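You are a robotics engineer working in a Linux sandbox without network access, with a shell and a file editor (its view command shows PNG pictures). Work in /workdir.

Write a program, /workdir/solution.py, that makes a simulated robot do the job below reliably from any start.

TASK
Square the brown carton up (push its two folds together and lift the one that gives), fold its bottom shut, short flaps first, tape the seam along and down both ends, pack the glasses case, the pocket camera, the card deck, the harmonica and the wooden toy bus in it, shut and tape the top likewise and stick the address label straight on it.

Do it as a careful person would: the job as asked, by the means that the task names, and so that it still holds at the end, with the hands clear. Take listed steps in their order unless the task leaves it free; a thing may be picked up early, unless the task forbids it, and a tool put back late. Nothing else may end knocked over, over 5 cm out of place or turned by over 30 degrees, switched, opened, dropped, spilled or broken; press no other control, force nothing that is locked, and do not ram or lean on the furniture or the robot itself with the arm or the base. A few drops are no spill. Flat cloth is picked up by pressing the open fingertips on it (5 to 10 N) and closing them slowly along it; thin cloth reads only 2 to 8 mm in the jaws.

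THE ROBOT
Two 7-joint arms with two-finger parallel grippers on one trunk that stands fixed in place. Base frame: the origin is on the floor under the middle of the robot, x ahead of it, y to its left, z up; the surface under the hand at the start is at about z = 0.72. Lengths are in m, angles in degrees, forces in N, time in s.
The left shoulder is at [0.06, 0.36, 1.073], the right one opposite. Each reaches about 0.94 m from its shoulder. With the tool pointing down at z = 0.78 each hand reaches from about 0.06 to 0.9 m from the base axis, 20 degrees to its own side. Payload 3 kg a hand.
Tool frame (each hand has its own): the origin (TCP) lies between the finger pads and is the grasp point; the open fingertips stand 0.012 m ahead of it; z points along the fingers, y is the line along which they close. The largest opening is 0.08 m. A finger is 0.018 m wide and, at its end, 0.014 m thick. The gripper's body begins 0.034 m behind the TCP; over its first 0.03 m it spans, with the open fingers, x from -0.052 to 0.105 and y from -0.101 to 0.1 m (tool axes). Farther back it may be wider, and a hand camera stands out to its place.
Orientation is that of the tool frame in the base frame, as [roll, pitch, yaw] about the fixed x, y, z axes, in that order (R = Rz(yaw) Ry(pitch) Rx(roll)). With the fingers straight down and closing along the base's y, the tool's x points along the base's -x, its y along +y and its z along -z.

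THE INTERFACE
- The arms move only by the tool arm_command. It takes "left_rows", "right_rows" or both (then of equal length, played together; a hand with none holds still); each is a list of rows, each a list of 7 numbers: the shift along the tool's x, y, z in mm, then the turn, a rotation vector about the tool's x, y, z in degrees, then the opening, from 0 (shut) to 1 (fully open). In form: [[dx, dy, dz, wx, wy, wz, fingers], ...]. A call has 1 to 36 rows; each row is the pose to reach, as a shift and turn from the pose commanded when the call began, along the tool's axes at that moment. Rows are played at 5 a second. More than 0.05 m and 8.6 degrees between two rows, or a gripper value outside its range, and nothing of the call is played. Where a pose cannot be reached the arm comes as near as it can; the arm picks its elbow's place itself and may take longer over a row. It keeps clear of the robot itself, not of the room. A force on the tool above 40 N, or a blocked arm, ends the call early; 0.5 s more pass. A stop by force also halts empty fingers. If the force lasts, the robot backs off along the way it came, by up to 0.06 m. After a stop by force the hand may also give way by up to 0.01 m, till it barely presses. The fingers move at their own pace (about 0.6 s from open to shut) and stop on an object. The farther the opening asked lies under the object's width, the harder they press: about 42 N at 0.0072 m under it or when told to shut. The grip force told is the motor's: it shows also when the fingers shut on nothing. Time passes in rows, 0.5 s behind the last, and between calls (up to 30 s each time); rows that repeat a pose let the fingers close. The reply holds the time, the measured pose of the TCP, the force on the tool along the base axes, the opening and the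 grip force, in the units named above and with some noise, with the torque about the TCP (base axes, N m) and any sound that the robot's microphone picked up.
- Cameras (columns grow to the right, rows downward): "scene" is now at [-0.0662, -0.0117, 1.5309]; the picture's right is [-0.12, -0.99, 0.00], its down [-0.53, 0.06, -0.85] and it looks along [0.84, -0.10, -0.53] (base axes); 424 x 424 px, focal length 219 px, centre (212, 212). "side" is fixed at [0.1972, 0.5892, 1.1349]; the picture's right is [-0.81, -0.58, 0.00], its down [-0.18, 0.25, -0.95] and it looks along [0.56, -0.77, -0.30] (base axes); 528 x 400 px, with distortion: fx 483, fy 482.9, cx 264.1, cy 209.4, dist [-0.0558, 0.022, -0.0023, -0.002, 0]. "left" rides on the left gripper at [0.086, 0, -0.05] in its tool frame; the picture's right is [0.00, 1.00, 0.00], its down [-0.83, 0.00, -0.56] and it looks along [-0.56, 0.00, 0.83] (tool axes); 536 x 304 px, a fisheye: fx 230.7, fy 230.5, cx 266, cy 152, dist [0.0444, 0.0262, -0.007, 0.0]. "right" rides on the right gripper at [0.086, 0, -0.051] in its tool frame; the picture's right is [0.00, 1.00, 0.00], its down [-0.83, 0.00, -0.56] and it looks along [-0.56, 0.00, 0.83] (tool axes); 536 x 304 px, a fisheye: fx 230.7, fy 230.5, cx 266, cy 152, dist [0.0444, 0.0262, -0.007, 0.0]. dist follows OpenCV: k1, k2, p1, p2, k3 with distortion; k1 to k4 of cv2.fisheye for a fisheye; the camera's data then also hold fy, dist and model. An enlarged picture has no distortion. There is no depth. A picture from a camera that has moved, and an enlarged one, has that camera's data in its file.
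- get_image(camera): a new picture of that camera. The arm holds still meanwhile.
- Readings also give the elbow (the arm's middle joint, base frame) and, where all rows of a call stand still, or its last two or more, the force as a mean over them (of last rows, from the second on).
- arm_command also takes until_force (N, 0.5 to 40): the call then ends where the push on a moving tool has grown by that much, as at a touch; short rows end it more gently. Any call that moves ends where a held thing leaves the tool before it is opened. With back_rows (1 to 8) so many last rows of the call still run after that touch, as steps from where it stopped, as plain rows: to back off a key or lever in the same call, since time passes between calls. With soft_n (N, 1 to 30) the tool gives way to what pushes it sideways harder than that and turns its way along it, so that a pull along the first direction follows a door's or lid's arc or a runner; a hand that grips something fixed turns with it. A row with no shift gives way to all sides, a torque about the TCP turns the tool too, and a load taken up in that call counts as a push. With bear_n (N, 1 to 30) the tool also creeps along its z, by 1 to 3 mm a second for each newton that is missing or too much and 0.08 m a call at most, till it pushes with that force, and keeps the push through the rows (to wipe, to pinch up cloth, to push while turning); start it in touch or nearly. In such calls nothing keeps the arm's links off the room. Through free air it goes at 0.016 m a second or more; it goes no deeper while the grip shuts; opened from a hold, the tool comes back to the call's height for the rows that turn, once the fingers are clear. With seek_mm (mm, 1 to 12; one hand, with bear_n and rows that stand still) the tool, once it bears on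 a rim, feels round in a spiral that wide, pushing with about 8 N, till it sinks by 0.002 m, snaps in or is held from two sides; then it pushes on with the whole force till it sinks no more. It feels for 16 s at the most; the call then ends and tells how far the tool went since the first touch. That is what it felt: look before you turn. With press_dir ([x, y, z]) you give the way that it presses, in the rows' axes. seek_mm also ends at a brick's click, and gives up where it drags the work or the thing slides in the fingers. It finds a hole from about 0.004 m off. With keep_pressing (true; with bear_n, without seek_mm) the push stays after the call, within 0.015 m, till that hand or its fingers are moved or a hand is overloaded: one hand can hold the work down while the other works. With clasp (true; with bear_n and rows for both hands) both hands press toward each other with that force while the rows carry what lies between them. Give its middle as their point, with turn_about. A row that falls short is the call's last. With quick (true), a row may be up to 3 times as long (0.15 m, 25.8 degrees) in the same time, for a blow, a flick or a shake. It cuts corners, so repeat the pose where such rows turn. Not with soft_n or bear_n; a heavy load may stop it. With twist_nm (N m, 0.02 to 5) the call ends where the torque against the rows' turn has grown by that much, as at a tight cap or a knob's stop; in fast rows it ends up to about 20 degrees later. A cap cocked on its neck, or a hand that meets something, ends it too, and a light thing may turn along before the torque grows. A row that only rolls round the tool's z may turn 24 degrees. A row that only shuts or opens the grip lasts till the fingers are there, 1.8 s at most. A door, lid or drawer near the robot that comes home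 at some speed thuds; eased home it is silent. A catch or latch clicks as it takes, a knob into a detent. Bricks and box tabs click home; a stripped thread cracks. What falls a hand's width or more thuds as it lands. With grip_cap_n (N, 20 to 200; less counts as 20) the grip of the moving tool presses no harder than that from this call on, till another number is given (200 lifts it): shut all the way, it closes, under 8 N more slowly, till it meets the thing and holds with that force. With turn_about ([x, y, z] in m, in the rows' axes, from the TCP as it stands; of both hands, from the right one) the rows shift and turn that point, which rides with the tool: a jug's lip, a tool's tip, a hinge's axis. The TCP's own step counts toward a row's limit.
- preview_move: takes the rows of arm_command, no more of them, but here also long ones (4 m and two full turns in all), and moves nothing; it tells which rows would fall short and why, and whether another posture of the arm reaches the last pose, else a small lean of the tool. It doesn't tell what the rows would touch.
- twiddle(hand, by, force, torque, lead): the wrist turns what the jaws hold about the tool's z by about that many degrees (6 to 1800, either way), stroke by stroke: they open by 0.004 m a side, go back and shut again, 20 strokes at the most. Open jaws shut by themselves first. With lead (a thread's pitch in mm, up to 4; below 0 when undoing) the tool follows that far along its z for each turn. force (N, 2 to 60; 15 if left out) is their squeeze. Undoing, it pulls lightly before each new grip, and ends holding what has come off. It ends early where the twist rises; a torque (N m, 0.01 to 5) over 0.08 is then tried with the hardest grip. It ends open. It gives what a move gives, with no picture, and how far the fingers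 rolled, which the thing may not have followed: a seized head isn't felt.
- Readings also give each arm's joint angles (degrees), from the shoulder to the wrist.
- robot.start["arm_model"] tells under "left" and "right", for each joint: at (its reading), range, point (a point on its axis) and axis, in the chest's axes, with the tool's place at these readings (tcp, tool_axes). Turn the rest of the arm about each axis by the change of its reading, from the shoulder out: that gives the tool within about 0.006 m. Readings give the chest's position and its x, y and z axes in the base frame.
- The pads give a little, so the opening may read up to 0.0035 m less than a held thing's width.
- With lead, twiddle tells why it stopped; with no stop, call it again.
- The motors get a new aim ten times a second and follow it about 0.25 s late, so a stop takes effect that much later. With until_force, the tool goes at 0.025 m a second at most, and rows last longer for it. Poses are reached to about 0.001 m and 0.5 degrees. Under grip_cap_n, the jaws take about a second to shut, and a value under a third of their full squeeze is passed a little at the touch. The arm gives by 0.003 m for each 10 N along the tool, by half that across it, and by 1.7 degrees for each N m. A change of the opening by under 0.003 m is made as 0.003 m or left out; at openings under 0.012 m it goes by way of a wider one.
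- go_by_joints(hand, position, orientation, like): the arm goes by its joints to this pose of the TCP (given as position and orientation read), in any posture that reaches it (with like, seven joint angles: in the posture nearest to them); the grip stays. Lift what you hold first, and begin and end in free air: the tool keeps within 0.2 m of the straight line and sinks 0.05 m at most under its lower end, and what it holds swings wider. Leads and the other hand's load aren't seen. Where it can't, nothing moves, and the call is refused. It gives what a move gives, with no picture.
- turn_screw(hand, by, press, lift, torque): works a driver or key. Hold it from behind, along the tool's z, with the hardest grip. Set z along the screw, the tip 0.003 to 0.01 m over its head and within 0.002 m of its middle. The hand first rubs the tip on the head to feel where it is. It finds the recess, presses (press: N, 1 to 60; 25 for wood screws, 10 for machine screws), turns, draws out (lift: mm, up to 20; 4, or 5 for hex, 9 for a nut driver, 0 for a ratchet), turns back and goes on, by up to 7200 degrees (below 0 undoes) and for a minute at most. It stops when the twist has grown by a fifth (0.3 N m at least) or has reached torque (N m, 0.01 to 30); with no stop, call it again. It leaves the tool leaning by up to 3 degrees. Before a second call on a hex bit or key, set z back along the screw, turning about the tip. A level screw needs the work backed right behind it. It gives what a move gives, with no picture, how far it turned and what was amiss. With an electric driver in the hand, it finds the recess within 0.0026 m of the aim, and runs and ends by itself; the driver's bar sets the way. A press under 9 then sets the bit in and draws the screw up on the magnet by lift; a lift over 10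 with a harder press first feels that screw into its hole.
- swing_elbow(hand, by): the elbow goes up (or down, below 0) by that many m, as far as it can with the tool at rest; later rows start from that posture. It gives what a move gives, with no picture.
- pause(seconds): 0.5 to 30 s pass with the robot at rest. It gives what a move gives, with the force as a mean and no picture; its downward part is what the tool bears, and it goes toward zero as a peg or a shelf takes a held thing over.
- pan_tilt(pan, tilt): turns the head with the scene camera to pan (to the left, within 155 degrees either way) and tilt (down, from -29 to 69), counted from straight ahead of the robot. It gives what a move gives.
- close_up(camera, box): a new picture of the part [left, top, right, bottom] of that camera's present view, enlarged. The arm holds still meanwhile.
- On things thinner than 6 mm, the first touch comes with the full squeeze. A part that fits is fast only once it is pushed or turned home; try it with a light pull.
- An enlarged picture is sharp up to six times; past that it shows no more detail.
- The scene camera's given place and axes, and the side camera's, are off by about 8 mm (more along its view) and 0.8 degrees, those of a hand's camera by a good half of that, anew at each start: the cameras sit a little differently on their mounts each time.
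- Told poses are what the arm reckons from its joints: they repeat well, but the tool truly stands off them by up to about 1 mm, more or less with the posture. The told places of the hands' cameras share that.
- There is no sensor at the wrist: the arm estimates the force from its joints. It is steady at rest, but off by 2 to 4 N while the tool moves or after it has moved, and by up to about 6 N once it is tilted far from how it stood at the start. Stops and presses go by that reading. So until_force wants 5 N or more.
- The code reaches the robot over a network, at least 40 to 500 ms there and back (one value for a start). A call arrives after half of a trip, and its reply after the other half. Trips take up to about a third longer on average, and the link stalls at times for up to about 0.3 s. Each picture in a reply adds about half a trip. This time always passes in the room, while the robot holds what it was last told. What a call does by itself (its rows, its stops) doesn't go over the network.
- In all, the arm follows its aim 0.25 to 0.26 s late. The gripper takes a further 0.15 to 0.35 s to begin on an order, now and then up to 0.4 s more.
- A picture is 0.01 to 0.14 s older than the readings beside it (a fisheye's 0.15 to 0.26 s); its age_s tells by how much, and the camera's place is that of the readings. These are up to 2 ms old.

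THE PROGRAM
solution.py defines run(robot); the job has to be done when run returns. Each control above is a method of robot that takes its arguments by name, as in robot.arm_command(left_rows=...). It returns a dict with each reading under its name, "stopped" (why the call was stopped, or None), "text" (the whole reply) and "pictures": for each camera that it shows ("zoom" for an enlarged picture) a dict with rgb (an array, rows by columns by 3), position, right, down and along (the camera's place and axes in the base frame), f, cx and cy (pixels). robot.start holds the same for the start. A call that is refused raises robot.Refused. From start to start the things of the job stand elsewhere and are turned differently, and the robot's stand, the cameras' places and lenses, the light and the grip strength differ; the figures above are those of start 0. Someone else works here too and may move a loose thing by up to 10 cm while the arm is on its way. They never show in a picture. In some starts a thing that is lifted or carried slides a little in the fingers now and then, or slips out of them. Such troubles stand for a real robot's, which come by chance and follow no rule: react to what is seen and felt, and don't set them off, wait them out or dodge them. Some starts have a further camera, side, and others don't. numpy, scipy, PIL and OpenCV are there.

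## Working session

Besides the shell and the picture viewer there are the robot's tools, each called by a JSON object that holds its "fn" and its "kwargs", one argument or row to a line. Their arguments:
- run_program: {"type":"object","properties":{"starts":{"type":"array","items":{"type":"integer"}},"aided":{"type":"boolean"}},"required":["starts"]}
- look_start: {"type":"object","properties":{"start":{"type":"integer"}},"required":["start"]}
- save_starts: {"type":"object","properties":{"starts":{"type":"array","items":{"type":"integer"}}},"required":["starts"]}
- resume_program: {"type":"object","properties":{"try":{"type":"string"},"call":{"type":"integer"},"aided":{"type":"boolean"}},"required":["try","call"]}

Start 0 reads:
t: 0.0
left_position: [0.4911, 0.1714, 1.0614]
left_orientation: [-180.0, 0.0, -180.0]
left_contact_force: [0.0, 0.0, 0.0]
left_torque: [0.0, 0.0, 0.0]
left_finger_gap: 0.08
left_gripper_force: 0.0
left_joint angles: [16.8, -12.5, 6.5, 134.1, 1.7, 58.4, 22.3]
left_elbow: [0.068, 0.3478, 1.3991]
right_position: [0.5109, -0.345, 1.0422]
right_orientation: [-180.0, 0.1, -180.0]
right_contact_force: [0.0, 0.0, 0.0]
right_torque: [0.0, 0.0, 0.0]
right_finger_gap: 0.08
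right_gripper_force: 0.1
right_joint angles: [0.5, -14.6, 1.4, 139.3, 0.4, 55.3, 1.6]
right_elbow: [0.0599, -0.358, 1.4]
chest position: [0.0002, 0.0001, 1.0728]
chest axes: [[1.0, 0.0, 0.0], [0.0, 1.0, 0.0], [0.0, 0.0, 1.0]]
head pan, tilt: [-6.9, 32.0]
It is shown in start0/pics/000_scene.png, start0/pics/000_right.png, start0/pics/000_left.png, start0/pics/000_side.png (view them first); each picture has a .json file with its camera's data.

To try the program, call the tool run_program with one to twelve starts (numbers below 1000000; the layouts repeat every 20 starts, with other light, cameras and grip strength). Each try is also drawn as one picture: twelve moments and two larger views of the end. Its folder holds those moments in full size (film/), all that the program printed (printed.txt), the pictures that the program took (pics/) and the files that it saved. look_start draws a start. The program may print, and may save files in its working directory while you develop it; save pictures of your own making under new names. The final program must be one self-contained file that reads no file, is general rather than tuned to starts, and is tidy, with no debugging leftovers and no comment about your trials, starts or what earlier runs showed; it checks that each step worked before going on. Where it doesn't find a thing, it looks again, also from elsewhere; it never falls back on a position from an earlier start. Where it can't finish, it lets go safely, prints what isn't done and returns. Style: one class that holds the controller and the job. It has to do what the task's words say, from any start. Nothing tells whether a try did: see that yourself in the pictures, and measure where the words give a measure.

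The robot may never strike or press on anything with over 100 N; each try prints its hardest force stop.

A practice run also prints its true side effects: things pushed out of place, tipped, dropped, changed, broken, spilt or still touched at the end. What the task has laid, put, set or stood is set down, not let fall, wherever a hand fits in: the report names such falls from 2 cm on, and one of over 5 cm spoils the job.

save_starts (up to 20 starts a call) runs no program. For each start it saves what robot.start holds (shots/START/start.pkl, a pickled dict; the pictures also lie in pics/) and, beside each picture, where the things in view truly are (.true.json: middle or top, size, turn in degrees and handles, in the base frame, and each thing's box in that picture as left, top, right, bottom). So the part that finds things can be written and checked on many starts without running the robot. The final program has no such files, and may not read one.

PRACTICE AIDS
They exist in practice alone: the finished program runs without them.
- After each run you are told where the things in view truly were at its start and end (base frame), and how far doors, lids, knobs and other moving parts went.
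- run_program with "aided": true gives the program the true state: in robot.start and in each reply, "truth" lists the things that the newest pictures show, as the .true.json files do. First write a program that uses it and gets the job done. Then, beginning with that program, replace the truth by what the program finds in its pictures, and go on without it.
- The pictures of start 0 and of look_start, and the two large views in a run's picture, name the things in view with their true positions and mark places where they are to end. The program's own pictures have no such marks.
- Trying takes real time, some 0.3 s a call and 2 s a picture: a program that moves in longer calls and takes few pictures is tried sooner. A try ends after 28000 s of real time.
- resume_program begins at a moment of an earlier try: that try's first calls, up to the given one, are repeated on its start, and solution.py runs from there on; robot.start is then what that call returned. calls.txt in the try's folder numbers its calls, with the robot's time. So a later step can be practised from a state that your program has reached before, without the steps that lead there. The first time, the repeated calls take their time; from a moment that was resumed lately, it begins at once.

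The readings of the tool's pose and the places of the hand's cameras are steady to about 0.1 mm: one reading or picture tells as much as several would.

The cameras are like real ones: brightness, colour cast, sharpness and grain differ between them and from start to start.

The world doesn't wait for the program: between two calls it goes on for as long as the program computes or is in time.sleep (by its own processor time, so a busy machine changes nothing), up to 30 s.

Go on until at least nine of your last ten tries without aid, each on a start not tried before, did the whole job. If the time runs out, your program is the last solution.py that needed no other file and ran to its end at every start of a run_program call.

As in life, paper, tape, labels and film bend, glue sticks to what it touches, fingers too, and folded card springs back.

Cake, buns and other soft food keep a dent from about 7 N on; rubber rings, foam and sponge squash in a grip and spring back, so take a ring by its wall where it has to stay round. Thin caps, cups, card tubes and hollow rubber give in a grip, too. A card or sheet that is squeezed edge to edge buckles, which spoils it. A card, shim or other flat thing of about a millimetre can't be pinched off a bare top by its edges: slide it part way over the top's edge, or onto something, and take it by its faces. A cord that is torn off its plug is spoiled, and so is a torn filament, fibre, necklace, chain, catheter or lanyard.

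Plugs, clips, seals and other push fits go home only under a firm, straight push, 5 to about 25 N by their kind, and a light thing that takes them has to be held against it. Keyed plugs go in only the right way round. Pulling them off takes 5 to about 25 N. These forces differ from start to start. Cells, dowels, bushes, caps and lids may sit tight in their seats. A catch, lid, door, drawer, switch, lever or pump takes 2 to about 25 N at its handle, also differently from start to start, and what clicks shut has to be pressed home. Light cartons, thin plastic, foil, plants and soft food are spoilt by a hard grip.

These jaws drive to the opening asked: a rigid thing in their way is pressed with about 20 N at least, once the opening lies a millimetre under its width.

```bash
cd /workdir; ls -laR . | head -50; cat start0/pics/*.json; nproc; free -g; python3 -c "import numpy, scipy, cv2, PIL; print(numpy.__version__, scipy.__version__, cv2.__version__, PIL.__version__)"; python3 --version
```

```text
.:
total 16
drwxr-xr-x  4 agent agent 4096 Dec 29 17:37 .
drwxr-xr-x 22 root  root  4096 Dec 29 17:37 ..
drwxr-xr-x  2 agent agent 4096 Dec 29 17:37 pics
drwxr-xr-x  3 agent agent 4096 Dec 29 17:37 start0

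./pics:
total 8
drwxr-xr-x 2 agent agent 4096 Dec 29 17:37 .
drwxr-xr-x 4 agent agent 4096 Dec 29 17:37 ..

./start0:
total 12
drwxr-xr-x 3 agent agent 4096 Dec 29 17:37 .
drwxr-xr-x 4 agent agent 4096 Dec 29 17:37 ..
drwxr-xr-x 2 agent agent 4096 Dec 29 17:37 pics

./start0/pics:
total 1092
drwxr-xr-x 2 agent agent   4096 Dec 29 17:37 .
drwxr-xr-x 3 agent agent   4096 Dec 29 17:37 ..
-rw-r--r-- 1 agent agent    264 Jan  1  1970 000_left.json
-rw-r--r-- 1 agent agent 271293 Jan  1  1970 000_left.png
-rw-r--r-- 1 agent agent    269 Jan  1  1970 000_right.json
-rw-r--r-- 1 agent agent 257167 Jan  1  1970 000_right.png
-rw-r--r-- 1 agent agent    201 Jan  1  1970 000_scene.json
-rw-r--r-- 1 agent agent 272722 Jan  1  1970 000_scene.png
-rw-r--r-- 1 agent agent    274 Jan  1  1970 000_side.json
-rw-r--r-- 1 agent agent 285508 Jan  1  1970 000_side.png
{"position": [0.4053, 0.172, 1.1117], "right": [0.0009, 1.0, 0.0008], "down": [0.8272, -0.0013, 0.562], "along": [0.562, 0.0001, -0.8272], "f": 230.7, "cx": 266.0, "cy": 152.0, "fy": 230.5, "dist": [0.0444, 0.0262, -0.007, 0.0], "model": "fisheye", "age_s": 0.202}{"position": [0.4241, -0.3449, 1.0926], "right": [0.0015, 1.0, 0.0003], "down": [0.8263, -0.0014, 0.5632], "along": [0.5632, -0.0007, -0.8263], "f": 230.7, "cx": 266.0, "cy": 152.0, "fy": 230.5, "dist": [0.0444, 0.0262, -0.007, 0.0], "model": "fisheye", "age_s": 0.244}{"position": [-0.0662, -0.0117, 1.5309], "right": [-0.1194, -0.9928, 0.0], "down": [-0.5267, 0.0634, -0.8477], "along": [0.8416, -0.1013, -0.5305], "f": 218.8, "cx": 212.0, "cy": 212.0, "age_s": 0.107}{"position": [0.1972, 0.5892, 1.1349], "right": [-0.8123, -0.5833, 0.0], "down": [-0.1761, 0.2453, -0.9533], "along": [0.556, -0.7744, -0.302], "f": 483.0, "cx": 264.1, "cy": 209.4, "fy": 482.9, "dist": [-0.0558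, 0.022, -0.0023, -0.002, 0], "model": "radial", "age_s": 0.12}2
               total        used        free      shared  buff/cache   available
Mem:               3           0           3           0           0           3
Swap:              0           0           0
2.3.5 1.16.1 4.12.0 12.3.0
Python 3.13.15
```

View /workdir/start0/pics/000_scene.png

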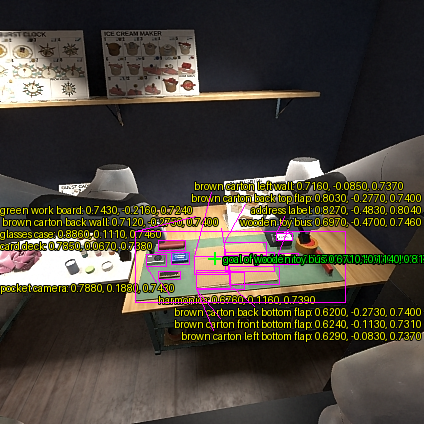

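View /workdir/start0/pics/000_right.png

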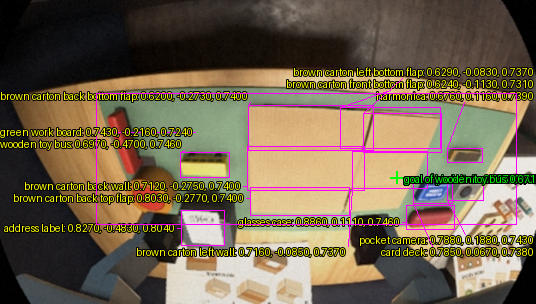

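View /workdir/start0/pics/000_left.png

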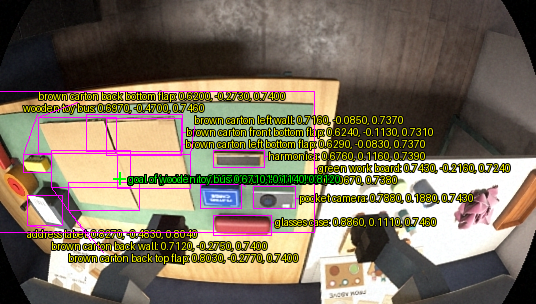

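View /workdir/start0/pics/000_side.png

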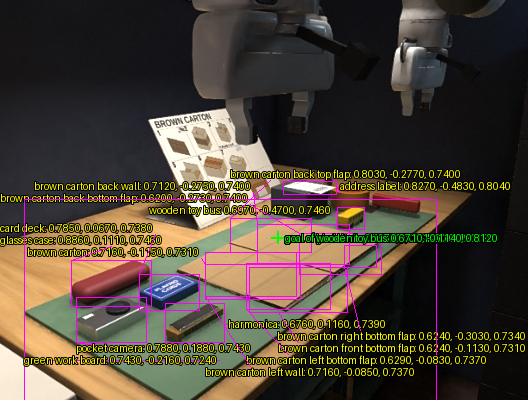

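{"fn": "save_starts", "kwargs": {
  "starts": [0,1,2,3,4,5,6,7,8,9,10,11,12,13,14,15,16,17,18,19]
}}

```text
shots/0: start.pkl, pics/000_scene.true.json, pics/000_right.true.json, pics/000_left.true.json, pics/000_side.true.json
shots/1: start.pkl, pics/000_scene.true.json, pics/000_right.true.json, pics/000_left.true.json, pics/000_side.true.json
shots/2: start.pkl, pics/000_scene.true.json, pics/000_right.true.json, pics/000_left.true.json, pics/000_side.true.json
shots/3: start.pkl, pics/000_scene.true.json, pics/000_right.true.json, pics/000_left.true.json, pics/000_side.true.json
shots/4: start.pkl, pics/000_scene.true.json, pics/000_right.true.json, pics/000_left.true.json, pics/000_side.true.json
shots/5: start.pkl, pics/000_scene.true.json, pics/000_right.true.json, pics/000_left.true.json, pics/000_side.true.json
shots/6: start.pkl, pics/000_scene.true.json, pics/000_right.true.json, pics/000_left.true.json, pics/000_side.true.json
shots/7: start.pkl, pics/000_scene.true.json, pics/000_right.true.json, pics/000_left.true.json, pics/000_side.true.json
shots/8: start.pkl, pics/000_scene.true.json, pics/000_right.true.json, pics/000_left.true.json, pics/000_side.true.json
shots/9: start.pkl, pics/000_scene.true.json, pics/000_right.true.json, pics/000_left.true.json, pics/000_side.true.json
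shots/10: start.pkl, pics/000_scene.true.json, pics/000_right.true.json, pics/000_left.true.json, pics/000_side.true.json
shots/11: start.pkl, pics/000_scene.true.json, pics/000_right.true.json, pics/000_left.true.json, pics/000_side.true.json
shots/12: start.pkl, pics/000_scene.true.json, pics/000_right.true.json, pics/000_left.true.json, pics/000_side.true.json
shots/13: start.pkl, pics/000_scene.true.json, pics/000_right.true.json, pics/000_left.true.json, pics/000_side.true.json
shots/14: start.pkl, pics/000_scene.true.json, pics/000_right.true.json, pics/000_left.true.json, pics/000_side.true.json
shots/15: start.pkl, pics/000_scene.true.json, pics/000_right.true.json, pics/000_left.true.json, pics/000_side.true.json
shots/16: start.pkl, pics/000_scene.true.json, pics/000_right.true.json, pics/000_left.true.json, pics/000_side.true.json
shots/17: start.pkl, pics/000_scene.true.json, pics/000_right.true.json, pics/000_left.true.json, pics/000_side.true.json
shots/18: start.pkl, pics/000_scene.true.json, pics/000_right.true.json, pics/000_left.true.json, pics/000_side.true.json
shots/19: start.pkl, pics/000_scene.true.json, pics/000_right.true.json, pics/000_left.true.json, pics/000_side.true.json
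```

```bash
cd /workdir; ls shots/0/pics; for c in scene right left side; do echo $c; python3 -c "
import json
d=json.load(open('shots/0/pics/000_$c.true.json'))
print(type(d))
for x in (d if isinstance(d,list) else d.items()): print(x)
"; done; python3 -c "
import pickle
d=pickle.load(open('shots/0/start.pkl','rb'))
for k,v in d.items():
    if k!='pictures': print(k, ':', v)
    else:
        for c,p in v.items(): print(c, {kk:(vv if kk!='rgb' else vv.shape) for kk,vv in p.items()})
"
```

```text
000_left.json
000_left.png
000_left.true.json
000_right.json
000_right.png
000_right.true.json
000_scene.json
000_scene.png
000_scene.true.json
000_side.json
000_side.png
000_side.true.json
scene
<class 'dict'>
('time_s', 0.0)
('things', [{'name': 'brown carton', 'centre': [0.716, -0.115, 0.731], 'size': [0.22, 0.101, 0.004], 'yaw': -91.0, 'tilt': 0, 'foot_top_z': [0.729, 0.732]}, {'name': 'glasses case', 'centre': [0.886, 0.111, 0.746], 'size': [0.145, 0.054, 0.034], 'yaw': -91.0, 'tilt': 0, 'foot_top_z': [0.729, 0.763], 'box': [158, 240, 185, 250]}, {'name': 'brown carton inside', 'top': [0.671, -0.114, 0.812], 'size': [0.208, 0.148], 'yaw': -91.0}, {'name': 'pocket camera', 'centre': [0.788, 0.188, 0.743], 'size': [0.094, 0.055, 0.028], 'yaw': -91.0, 'tilt': 0, 'foot_top_z': [0.729, 0.757], 'box': [146, 254, 166, 266]}, {'name': 'card deck', 'centre': [0.785, 0.067, 0.738], 'size': [0.088, 0.057, 0.019], 'yaw': -91.0, 'tilt': 0, 'foot_top_z': [0.729, 0.748], 'box': [171, 252, 189, 264]}, {'name': 'harmonica', 'centre': [0.676, 0.116, 0.739], 'size': [0.1, 0.027, 0.02], 'yaw': -91.0, 'tilt': 0, 'foot_top_z': [0.729, 0.749], 'box': [158, 271, 180, 279]}, {'name': 'wooden toy bus', 'centre': [0.697, -0.47, 0.746], 'size': [0.09, 0.039, 0.034], 'yaw': -91.0, 'tilt': 0, 'foot_top_z':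 [0.729, 0.763], 'box': [278, 253, 298, 264]}, {'name': 'address label', 'centre': [0.827, -0.483, 0.804], 'size': [0.076, 0.114, 0.0], 'yaw': -91.0, 'tilt': 0, 'foot_top_z': [0.803, 0.805], 'box': [276, 233, 292, 240]}, {'name': 'brown carton back bottom flap', 'centre': [0.62, -0.273, 0.74], 'handles': [[0.587, -0.308, 0.74]], 'moves': 'turns', 'axis': [-0.02, -1.0, 0.0], 'pivot': [0.661, -0.274, 0.74], 'now': 0.0, 'shut_open': [90.0, 0.0], 'box': [229, 266, 279, 284]}, {'name': 'brown carton right bottom flap', 'centre': [0.624, -0.303, 0.734], 'handles': [[0.592, -0.277, 0.733]], 'moves': 'turns', 'axis': [0.02, 1.0, -0.03], 'pivot': [0.664, -0.304, 0.734], 'now': -0.0, 'shut_open': [90.0, 0.0]}, {'name': 'brown carton back wall', 'centre': [0.712, -0.275, 0.74], 'moves': 'turns', 'axis': [-1.0, 0.02, 0.0], 'pivot': [0.709, -0.385, 0.738], 'now': 178.0, 'shut_open': [90.0, 0.0], 'box': [225, 252, 274, 271]}, {'name': 'brown carton front bottom flap', 'centre': [0.624, -0.113, 0.731], 'handles': [[0.593, -0.076, 0.731]], 'moves': 'turns', 'axis': [0.02, 1.0, 0.0], 'pivot': [0.665, -0.114, 0.731], 'now': 0.0, 'shut_open': [90.0, 0.0], 'box': [196, 272, 244, 289]}, {'name': 'green work board', 'centre': [0.743, -0.216, 0.724], 'size': [0.94, 0.38, 0.009], 'yaw': -91.0, 'tilt': 0, 'foot_top_z': [0.72, 0.729], 'box': [135, 231, 345, 302]}, {'name': 'brown carton left bottom flap', 'centre': [0.629, -0.083, 0.737], 'handles': [[0.596, -0.108, 0.738]], 'moves': 'turns', 'axis': [-0.02, -1.0, 0.03], 'pivot': [0.67, -0.084, 0.737], 'now': 0.0, 'shut_open': [90.0, 0.0], 'box': [196, 270, 230, 288]}, {'name': 'brown carton back top flap', 'centre': [0.803, -0.277, 0.74], 'handles': [[0.835, -0.278, 0.74]], 'moves': 'turns', 'axis': [0.02, 1.0, 0.0], 'pivot': [0.762, -0.276, 0.74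], 'now': 0.0, 'shut_open': [90.0, 0.0], 'box': [224, 242, 266, 255]}, {'name': 'brown carton left wall', 'centre': [0.716, -0.085, 0.737], 'moves': 'turns', 'axis': [-1.0, 0.02, 0.0], 'pivot': [0.714, -0.165, 0.738], 'now': 2.0, 'shut_open': [90.0, 0.0], 'box': [194, 256, 228, 274]}])
right
<class 'dict'>
('time_s', 0.0)
('things', [{'name': 'brown carton', 'centre': [0.716, -0.115, 0.731], 'size': [0.22, 0.101, 0.004], 'yaw': -91.0, 'tilt': 0, 'foot_top_z': [0.729, 0.732]}, {'name': 'glasses case', 'centre': [0.886, 0.111, 0.746], 'size': [0.145, 0.054, 0.034], 'yaw': -91.0, 'tilt': 0, 'foot_top_z': [0.729, 0.763], 'box': [406, 205, 454, 229]}, {'name': 'brown carton inside', 'top': [0.671, -0.114, 0.812], 'size': [0.208, 0.148], 'yaw': -91.0}, {'name': 'pocket camera', 'centre': [0.788, 0.188, 0.743], 'size': [0.094, 0.055, 0.028], 'yaw': -91.0, 'tilt': 0, 'foot_top_z': [0.729, 0.757], 'box': [447, 177, 483, 200]}, {'name': 'card deck', 'centre': [0.785, 0.067, 0.738], 'size': [0.088, 0.057, 0.019], 'yaw': -91.0, 'tilt': 0, 'foot_top_z': [0.729, 0.748], 'box': [413, 178, 452, 203]}, {'name': 'harmonica', 'centre': [0.676, 0.116, 0.739], 'size': [0.1, 0.027, 0.02], 'yaw': -91.0, 'tilt': 0, 'foot_top_z': [0.729, 0.749], 'box': [447, 148, 482, 162]}, {'name': 'wooden toy bus', 'centre': [0.697, -0.47, 0.746], 'size': [0.09, 0.039, 0.034], 'yaw': -91.0, 'tilt': 0, 'foot_top_z': [0.729, 0.763], 'box': [180, 152, 229, 177]}, {'name': 'address label', 'centre': [0.827, -0.483, 0.804], 'size': [0.076, 0.114, 0.0], 'yaw': -91.0, 'tilt': 0, 'foot_top_z': [0.803, 0.805], 'box': [181, 210, 224, 245]}, {'name': 'brown carton back bottom flap', 'centre': [0.62, -0.273, 0.74], 'handles': [[0.587, -0.308, 0.74]], 'moves': 'turns', 'axis': [-0.02, -1.0, 0.0], 'pivot': [0.661, -0.274,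 0.74], 'now': 0.0, 'shut_open': [90.0, 0.0], 'box': [248, 105, 373, 150]}, {'name': 'brown carton right bottom flap', 'centre': [0.624, -0.303, 0.734], 'handles': [[0.592, -0.277, 0.733]], 'moves': 'turns', 'axis': [0.02, 1.0, -0.03], 'pivot': [0.664, -0.304, 0.734], 'now': -0.0, 'shut_open': [90.0, 0.0]}, {'name': 'brown carton back wall', 'centre': [0.712, -0.275, 0.74], 'moves': 'turns', 'axis': [-1.0, 0.02, 0.0], 'pivot': [0.709, -0.385, 0.738], 'now': 178.0, 'shut_open': [90.0, 0.0], 'box': [247, 146, 364, 190]}, {'name': 'brown carton front bottom flap', 'centre': [0.624, -0.113, 0.731], 'handles': [[0.593, -0.076, 0.731]], 'moves': 'turns', 'axis': [0.02, 1.0, 0.0], 'pivot': [0.665, -0.114, 0.731], 'now': 0.0, 'shut_open': [90.0, 0.0], 'box': [340, 107, 440, 148]}, {'name': 'green work board', 'centre': [0.743, -0.216, 0.724], 'size': [0.94, 0.38, 0.009], 'yaw': -91.0, 'tilt': 0, 'foot_top_z': [0.72, 0.729], 'box': [96, 93, 516, 224]}, {'name': 'brown carton left bottom flap', 'centre': [0.629, -0.083, 0.737], 'handles': [[0.596, -0.108, 0.738]], 'moves': 'turns', 'axis': [-0.02, -1.0, 0.03], 'pivot': [0.67, -0.084, 0.737], 'now': 0.0, 'shut_open': [90.0, 0.0], 'box': [363, 113, 441, 152]}, {'name': 'brown carton back top flap', 'centre': [0.803, -0.277, 0.74], 'handles': [[0.835, -0.278, 0.74]], 'moves': 'turns', 'axis': [0.02, 1.0, 0.0], 'pivot': [0.762, -0.276, 0.74], 'now': 0.0, 'shut_open': [90.0, 0.0], 'box': [250, 187, 349, 215]}, {'name': 'brown carton left wall', 'centre': [0.716, -0.085, 0.737], 'moves': 'turns', 'axis': [-1.0, 0.02, 0.0], 'pivot': [0.714, -0.165, 0.738], 'now': 2.0, 'shut_open': [90.0, 0.0], 'box': [352, 151, 427, 188]}])
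left
<class 'dict'>
('time_s', 0.0)
('things', [{'name': 'brown carton', 'centre': [0.716, -0.115, 0.731], 'size': [0.22, 0.101, 0.004], 'yaw': -91.0, 'tilt': 0, 'foot_top_z': [0.729, 0.732]}, {'name': 'glasses case', 'centre': [0.886, 0.111, 0.746], 'size': [0.145, 0.054, 0.034], 'yaw': -91.0, 'tilt': 0, 'foot_top_z': [0.729, 0.763], 'box': [213, 215, 271, 235]}, {'name': 'brown carton inside', 'top': [0.671, -0.114, 0.812], 'size': [0.208, 0.148], 'yaw': -91.0}, {'name': 'pocket camera', 'centre': [0.788, 0.188, 0.743], 'size': [0.094, 0.055, 0.028], 'yaw': -91.0, 'tilt': 0, 'foot_top_z': [0.729, 0.757], 'box': [253, 186, 295, 208]}, {'name': 'card deck', 'centre': [0.785, 0.067, 0.738], 'size': [0.088, 0.057, 0.019], 'yaw': -91.0, 'tilt': 0, 'foot_top_z': [0.729, 0.748], 'box': [200, 184, 241, 208]}, {'name': 'harmonica', 'centre': [0.676, 0.116, 0.739], 'size': [0.1, 0.027, 0.02], 'yaw': -91.0, 'tilt': 0, 'foot_top_z': [0.729, 0.749], 'box': [213, 150, 264, 167]}, {'name': 'wooden toy bus', 'centre': [0.697, -0.47, 0.746], 'size': [0.09, 0.039, 0.034], 'yaw': -91.0, 'tilt': 0, 'foot_top_z': [0.729, 0.763], 'box': [23, 154, 51, 172]}, {'name': 'address label', 'centre': [0.827, -0.483, 0.804], 'size': [0.076, 0.114, 0.0], 'yaw': -91.0, 'tilt': 0, 'foot_top_z': [0.803, 0.805], 'box': [27, 195, 62, 225]}, {'name': 'brown carton back bottom flap', 'centre': [0.62, -0.273, 0.74], 'handles': [[0.587, -0.308, 0.74]], 'moves': 'turns', 'axis': [-0.02, -1.0, 0.0], 'pivot': [0.661, -0.274, 0.74], 'now': 0.0, 'shut_open': [90.0, 0.0], 'box': [38, 117, 116, 153]}, {'name': 'brown carton right bottom flap', 'centre': [0.624, -0.303, 0.734], 'handles': [[0.592, -0.277, 0.733]], 'moves': 'turns', 'axis': [0.02, 1.0, -0.03], 'pivot': [0.664, -0.304, 0.734], 'now': -0.0, 'shut_open':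 [90.0, 0.0]}, {'name': 'brown carton back wall', 'centre': [0.712, -0.275, 0.74], 'moves': 'turns', 'axis': [-1.0, 0.02, 0.0], 'pivot': [0.709, -0.385, 0.738], 'now': 178.0, 'shut_open': [90.0, 0.0], 'box': [51, 150, 130, 187]}, {'name': 'brown carton front bottom flap', 'centre': [0.624, -0.113, 0.731], 'handles': [[0.593, -0.076, 0.731]], 'moves': 'turns', 'axis': [0.02, 1.0, 0.0], 'pivot': [0.665, -0.114, 0.731], 'now': 0.0, 'shut_open': [90.0, 0.0], 'box': [86, 114, 182, 151]}, {'name': 'green work board', 'centre': [0.743, -0.216, 0.724], 'size': [0.94, 0.38, 0.009], 'yaw': -91.0, 'tilt': 0, 'foot_top_z': [0.72, 0.729], 'box': [-17, 91, 314, 232]}, {'name': 'brown carton left bottom flap', 'centre': [0.629, -0.083, 0.737], 'handles': [[0.596, -0.108, 0.738]], 'moves': 'turns', 'axis': [-0.02, -1.0, 0.03], 'pivot': [0.67, -0.084, 0.737], 'now': 0.0, 'shut_open': [90.0, 0.0], 'box': [106, 118, 181, 155]}, {'name': 'brown carton back top flap', 'centre': [0.803, -0.277, 0.74], 'handles': [[0.835, -0.278, 0.74]], 'moves': 'turns', 'axis': [0.02, 1.0, 0.0], 'pivot': [0.762, -0.276, 0.74], 'now': 0.0, 'shut_open': [90.0, 0.0], 'box': [68, 182, 139, 210]}, {'name': 'brown carton left wall', 'centre': [0.716, -0.085, 0.737], 'moves': 'turns', 'axis': [-1.0, 0.02, 0.0], 'pivot': [0.714, -0.165, 0.738], 'now': 2.0, 'shut_open': [90.0, 0.0], 'box': [117, 154, 190, 188]}])
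side
<class 'dict'>
('time_s', 0.0)
('things', [{'name': 'brown carton', 'centre': [0.716, -0.115, 0.731], 'size': [0.22, 0.101, 0.004], 'yaw': -91.0, 'tilt': 0, 'foot_top_z': [0.729, 0.732], 'box': [205, 264, 300, 299]}, {'name': 'glasses case', 'centre': [0.886, 0.111, 0.746], 'size': [0.145, 0.054, 0.034], 'yaw': -91.0, 'tilt': 0, 'foot_top_z': [0.729, 0.763], 'box': [71, 260, 151, 306]}, {'name': 'brown carton inside', 'top': [0.671, -0.114, 0.812], 'size': [0.208, 0.148], 'yaw': -91.0}, {'name': 'pocket camera', 'centre': [0.788, 0.188, 0.743], 'size': [0.094, 0.055, 0.028], 'yaw': -91.0, 'tilt': 0, 'foot_top_z': [0.729, 0.757], 'box': [76, 297, 146, 342]}, {'name': 'card deck', 'centre': [0.785, 0.067, 0.738], 'size': [0.088, 0.057, 0.019], 'yaw': -91.0, 'tilt': 0, 'foot_top_z': [0.729, 0.748], 'box': [139, 274, 199, 310]}, {'name': 'harmonica', 'centre': [0.676, 0.116, 0.739], 'size': [0.1, 0.027, 0.02], 'yaw': -91.0, 'tilt': 0, 'foot_top_z': [0.729, 0.749], 'box': [165, 303, 224, 342]}, {'name': 'wooden toy bus', 'centre': [0.697, -0.47, 0.746], 'size': [0.09, 0.039, 0.034], 'yaw': -91.0, 'tilt': 0, 'foot_top_z': [0.729, 0.763], 'box': [337, 207, 364, 229]}, {'name': 'address label', 'centre': [0.827, -0.483, 0.804], 'size': [0.076, 0.114, 0.0], 'yaw': -91.0, 'tilt': 0, 'foot_top_z': [0.803, 0.805], 'box': [283, 181, 336, 194]}, {'name': 'brown carton back bottom flap', 'centre': [0.62, -0.273, 0.74], 'handles': [[0.587, -0.308, 0.74]], 'moves': 'turns', 'axis': [-0.02, -1.0, 0.0], 'pivot': [0.661, -0.274, 0.74], 'now': 0.0, 'shut_open': [90.0, 0.0], 'box': [299, 233, 381, 274]}, {'name': 'brown carton right bottom flap', 'centre': [0.624, -0.303, 0.734], 'handles': [[0.592, -0.277, 0.733]], 'moves': 'turns', 'axis': [0.02, 1.0, -0.03], 'pivot': [0.664, -0.304, 0.734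], 'now': -0.0, 'shut_open': [90.0, 0.0], 'box': [344, 245, 376, 267]}, {'name': 'brown carton back wall', 'centre': [0.712, -0.275, 0.74], 'moves': 'turns', 'axis': [-1.0, 0.02, 0.0], 'pivot': [0.709, -0.385, 0.738], 'now': 178.0, 'shut_open': [90.0, 0.0], 'box': [257, 224, 349, 264]}, {'name': 'brown carton front bottom flap', 'centre': [0.624, -0.113, 0.731], 'handles': [[0.593, -0.076, 0.731]], 'moves': 'turns', 'axis': [0.02, 1.0, 0.0], 'pivot': [0.665, -0.114, 0.731], 'now': 0.0, 'shut_open': [90.0, 0.0], 'box': [249, 267, 347, 312]}, {'name': 'green work board', 'centre': [0.743, -0.216, 0.724], 'size': [0.94, 0.38, 0.009], 'yaw': -91.0, 'tilt': 0, 'foot_top_z': [0.72, 0.729], 'box': [24, 199, 436, 408]}, {'name': 'brown carton left bottom flap', 'centre': [0.629, -0.083, 0.737], 'handles': [[0.596, -0.108, 0.738]], 'moves': 'turns', 'axis': [-0.02, -1.0, 0.03], 'pivot': [0.67, -0.084, 0.737], 'now': 0.0, 'shut_open': [90.0, 0.0], 'box': [246, 263, 330, 309]}, {'name': 'brown carton back top flap', 'centre': [0.803, -0.277, 0.74], 'handles': [[0.835, -0.278, 0.74]], 'moves': 'turns', 'axis': [0.02, 1.0, 0.0], 'pivot': [0.762, -0.276, 0.74], 'now': 0.0, 'shut_open': [90.0, 0.0], 'box': [230, 218, 311, 252]}, {'name': 'brown carton left wall', 'centre': [0.716, -0.085, 0.737], 'moves': 'turns', 'axis': [-1.0, 0.02, 0.0], 'pivot': [0.714, -0.165, 0.738], 'now': 2.0, 'shut_open': [90.0, 0.0], 'box': [205, 252, 296, 296]}])
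stopped : None
text : t: 0.0
left_position: [0.4911, 0.1714, 1.0614]
left_orientation: [-180.0, 0.0, -180.0]
left_contact_force: [0.0, 0.0, 0.0]
left_torque: [0.0, 0.0, 0.0]
left_finger_gap: 0.08
left_gripper_force: 0.0
left_joint angles: [16.8, -12.5, 6.5, 134.1, 1.7, 58.4, 22.3]
left_elbow: [0.068, 0.3478, 1.3991]
right_position: [0.5109, -0.345, 1.0422]
right_orientation: [-180.0, 0.1, -180.0]
right_contact_force: [0.0, 0.0, 0.0]
right_torque: [0.0, 0.0, 0.0]
right_finger_gap: 0.08
right_gripper_force: 0.1
right_joint angles: [0.5, -14.6, 1.4, 139.3, 0.4, 55.3, 1.6]
right_elbow: [0.0599, -0.358, 1.4]
chest position: [0.0002, 0.0001, 1.0728]
chest axes: [[1.0, 0.0, 0.0], [0.0, 1.0, 0.0], [0.0, 0.0, 1.0]]
head pan, tilt: [-6.9, 32.0]
t : 0.0
left_position : [0.4911, 0.1714, 1.0614]
left_orientation : [-180.0, 0.0, -180.0]
left_contact_force : [0.0, 0.0, 0.0]
left_torque : [0.0, 0.0, 0.0]
left_finger_gap : 0.08
left_gripper_force : 0.0
left_joint angles : [16.8, -12.5, 6.5, 134.1, 1.7, 58.4, 22.3]
left_elbow : [0.068, 0.3478, 1.3991]
right_position : [0.5109, -0.345, 1.0422]
right_orientation : [-180.0, 0.1, -180.0]
right_contact_force : [0.0, 0.0, 0.0]
right_torque : [0.0, 0.0, 0.0]
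right_finger_gap : 0.08
right_gripper_force : 0.1
right_joint angles : [0.5, -14.6, 1.4, 139.3, 0.4, 55.3, 1.6]
right_elbow : [0.0599, -0.358, 1.4]
chest position : [0.0002, 0.0001, 1.0728]
chest axes : [[1.0, 0.0, 0.0], [0.0, 1.0, 0.0], [0.0, 0.0, 1.0]]
head pan, tilt : [-6.9, 32.0]
scene {'position': array([-0.0662, -0.0117,  1.5309]), 'right': array([-0.1194, -0.9928,  0.    ]), 'down': array([-0.5267,  0.0634, -0.8477]), 'along': array([ 0.8416, -0.1013, -0.5305]), 'f': 218.8, 'cx': 212.0, 'cy': 212.0, 'age_s': 0.107, 'rgb': (424, 424, 3)}
right {'position': array([ 0.4241, -0.3449,  1.0926]), 'right': array([1.5e-03, 1.0e+00, 3.0e-04]), 'down': array([ 0.8263, -0.0014,  0.5632]), 'along': array([ 5.632e-01, -7.000e-04, -8.263e-01]), 'f': 230.7, 'cx': 266.0, 'cy': 152.0, 'fy': 230.5, 'dist': array([ 0.0444,  0.0262, -0.007 ,  0.    ]), 'model': 'fisheye', 'age_s': 0.244, 'rgb': (304, 536, 3)}
left {'position': array([0.4053, 0.172 , 1.1117]), 'right': array([9.e-04, 1.e+00, 8.e-04]), 'down': array([ 0.8272, -0.0013,  0.562 ]), 'along': array([ 5.620e-01,  1.000e-04, -8.272e-01]), 'f': 230.7, 'cx': 266.0, 'cy': 152.0, 'fy': 230.5, 'dist': array([ 0.0444,  0.0262, -0.007 ,  0.    ]), 'model': 'fisheye', 'age_s': 0.202, 'rgb': (304, 536, 3)}
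side {'position': array([0.1972, 0.5892, 1.1349]), 'right': array([-0.8123, -0.5833,  0.    ]), 'down': array([-0.1761,  0.2453, -0.9533]), 'along': array([ 0.556 , -0.7744, -0.302 ]), 'f': 483.0, 'cx': 264.1, 'cy': 209.4, 'fy': 482.9, 'dist': array([-0.0558,  0.022 , -0.0023, -0.002 ,  0.    ]), 'model': 'radial', 'age_s': 0.12, 'rgb': (400, 528, 3)}
arm_model : {'left': {'at': [16.82, -12.53, 6.51, 134.07, 1.66, 58.41, 22.32], 'range': [[-164.0, 164.0], [-99.0, 99.0], [-164.0, 164.0], [6.0, 174.0], [-164.0, 164.0], [-33.0, 179.0], [-209.0, 119.0]], 'point': [[0.06, 0.36, 0.0], [0.06, 0.36, 0.0], [-0.0056, 0.3798, 0.3085], [0.0682, 0.3477, 0.3263], [0.4099, 0.205, 0.1953], [0.4099, 0.205, 0.1953], [0.4913, 0.1716, 0.0882]], 'axis': [[0.0, 0.0, -1.0], [0.2894, 0.9572, 0.0], [0.2077, -0.0628, -0.9762], [0.3934, 0.919, 0.0246], [-0.7879, 0.3233, 0.5241], [0.3795, 0.9252, -0.0001], [0.0003, 0.0, 1.0]], 'slides': [False, False, False, False, False, False, False], 'tcp': [0.4912, 0.1716, -0.0118], 'tool_axes': [[-1.0, -0.0003, 0.0003], [-0.0003, 1.0, 0.0], [-0.0003, 0.0, -1.0]]}, 'right': {'at': [0.49, -14.61, 1.36, 139.28, 0.38, 55.26, 1.59], 'range': [[-164.0, 164.0], [-99.0, 99.0], [-164.0, 164.0], [6.0, 174.0], [-164.0, 164.0], [-33.0, 179.0], [-209.0, 119.0]], 'point': [[0.06, -0.36, 0.0], [0.06, -0.36, 0.0], [-0.0197, -0.3607, 0.3058], [0.0601, -0.358, 0.3266], [0.4227, -0.3475, 0.176], [0.4227, -0.3475, 0.176], [0.5108, -0.3451, 0.0691]], 'axis': [[0.0, 0.0, 1.0], [-0.0085, 1.0, 0.0], [-0.2522, -0.0021, 0.9677], [-0.0315, 0.9995, -0.006], [0.8221, 0.0225, -0.5688], [-0.0277, 0.9996, -0.0006], [0.0013, -0.0005, -1.0]], 'slides': [False, False, False, False, False, False, False], 'tcp': [0.5109, -0.3452, -0.0309], 'tool_axes': [[-1.0, 0.0001, -0.0013], [0.0001, 1.0, -0.0005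], [0.0013, -0.0005, -1.0]]}}
```

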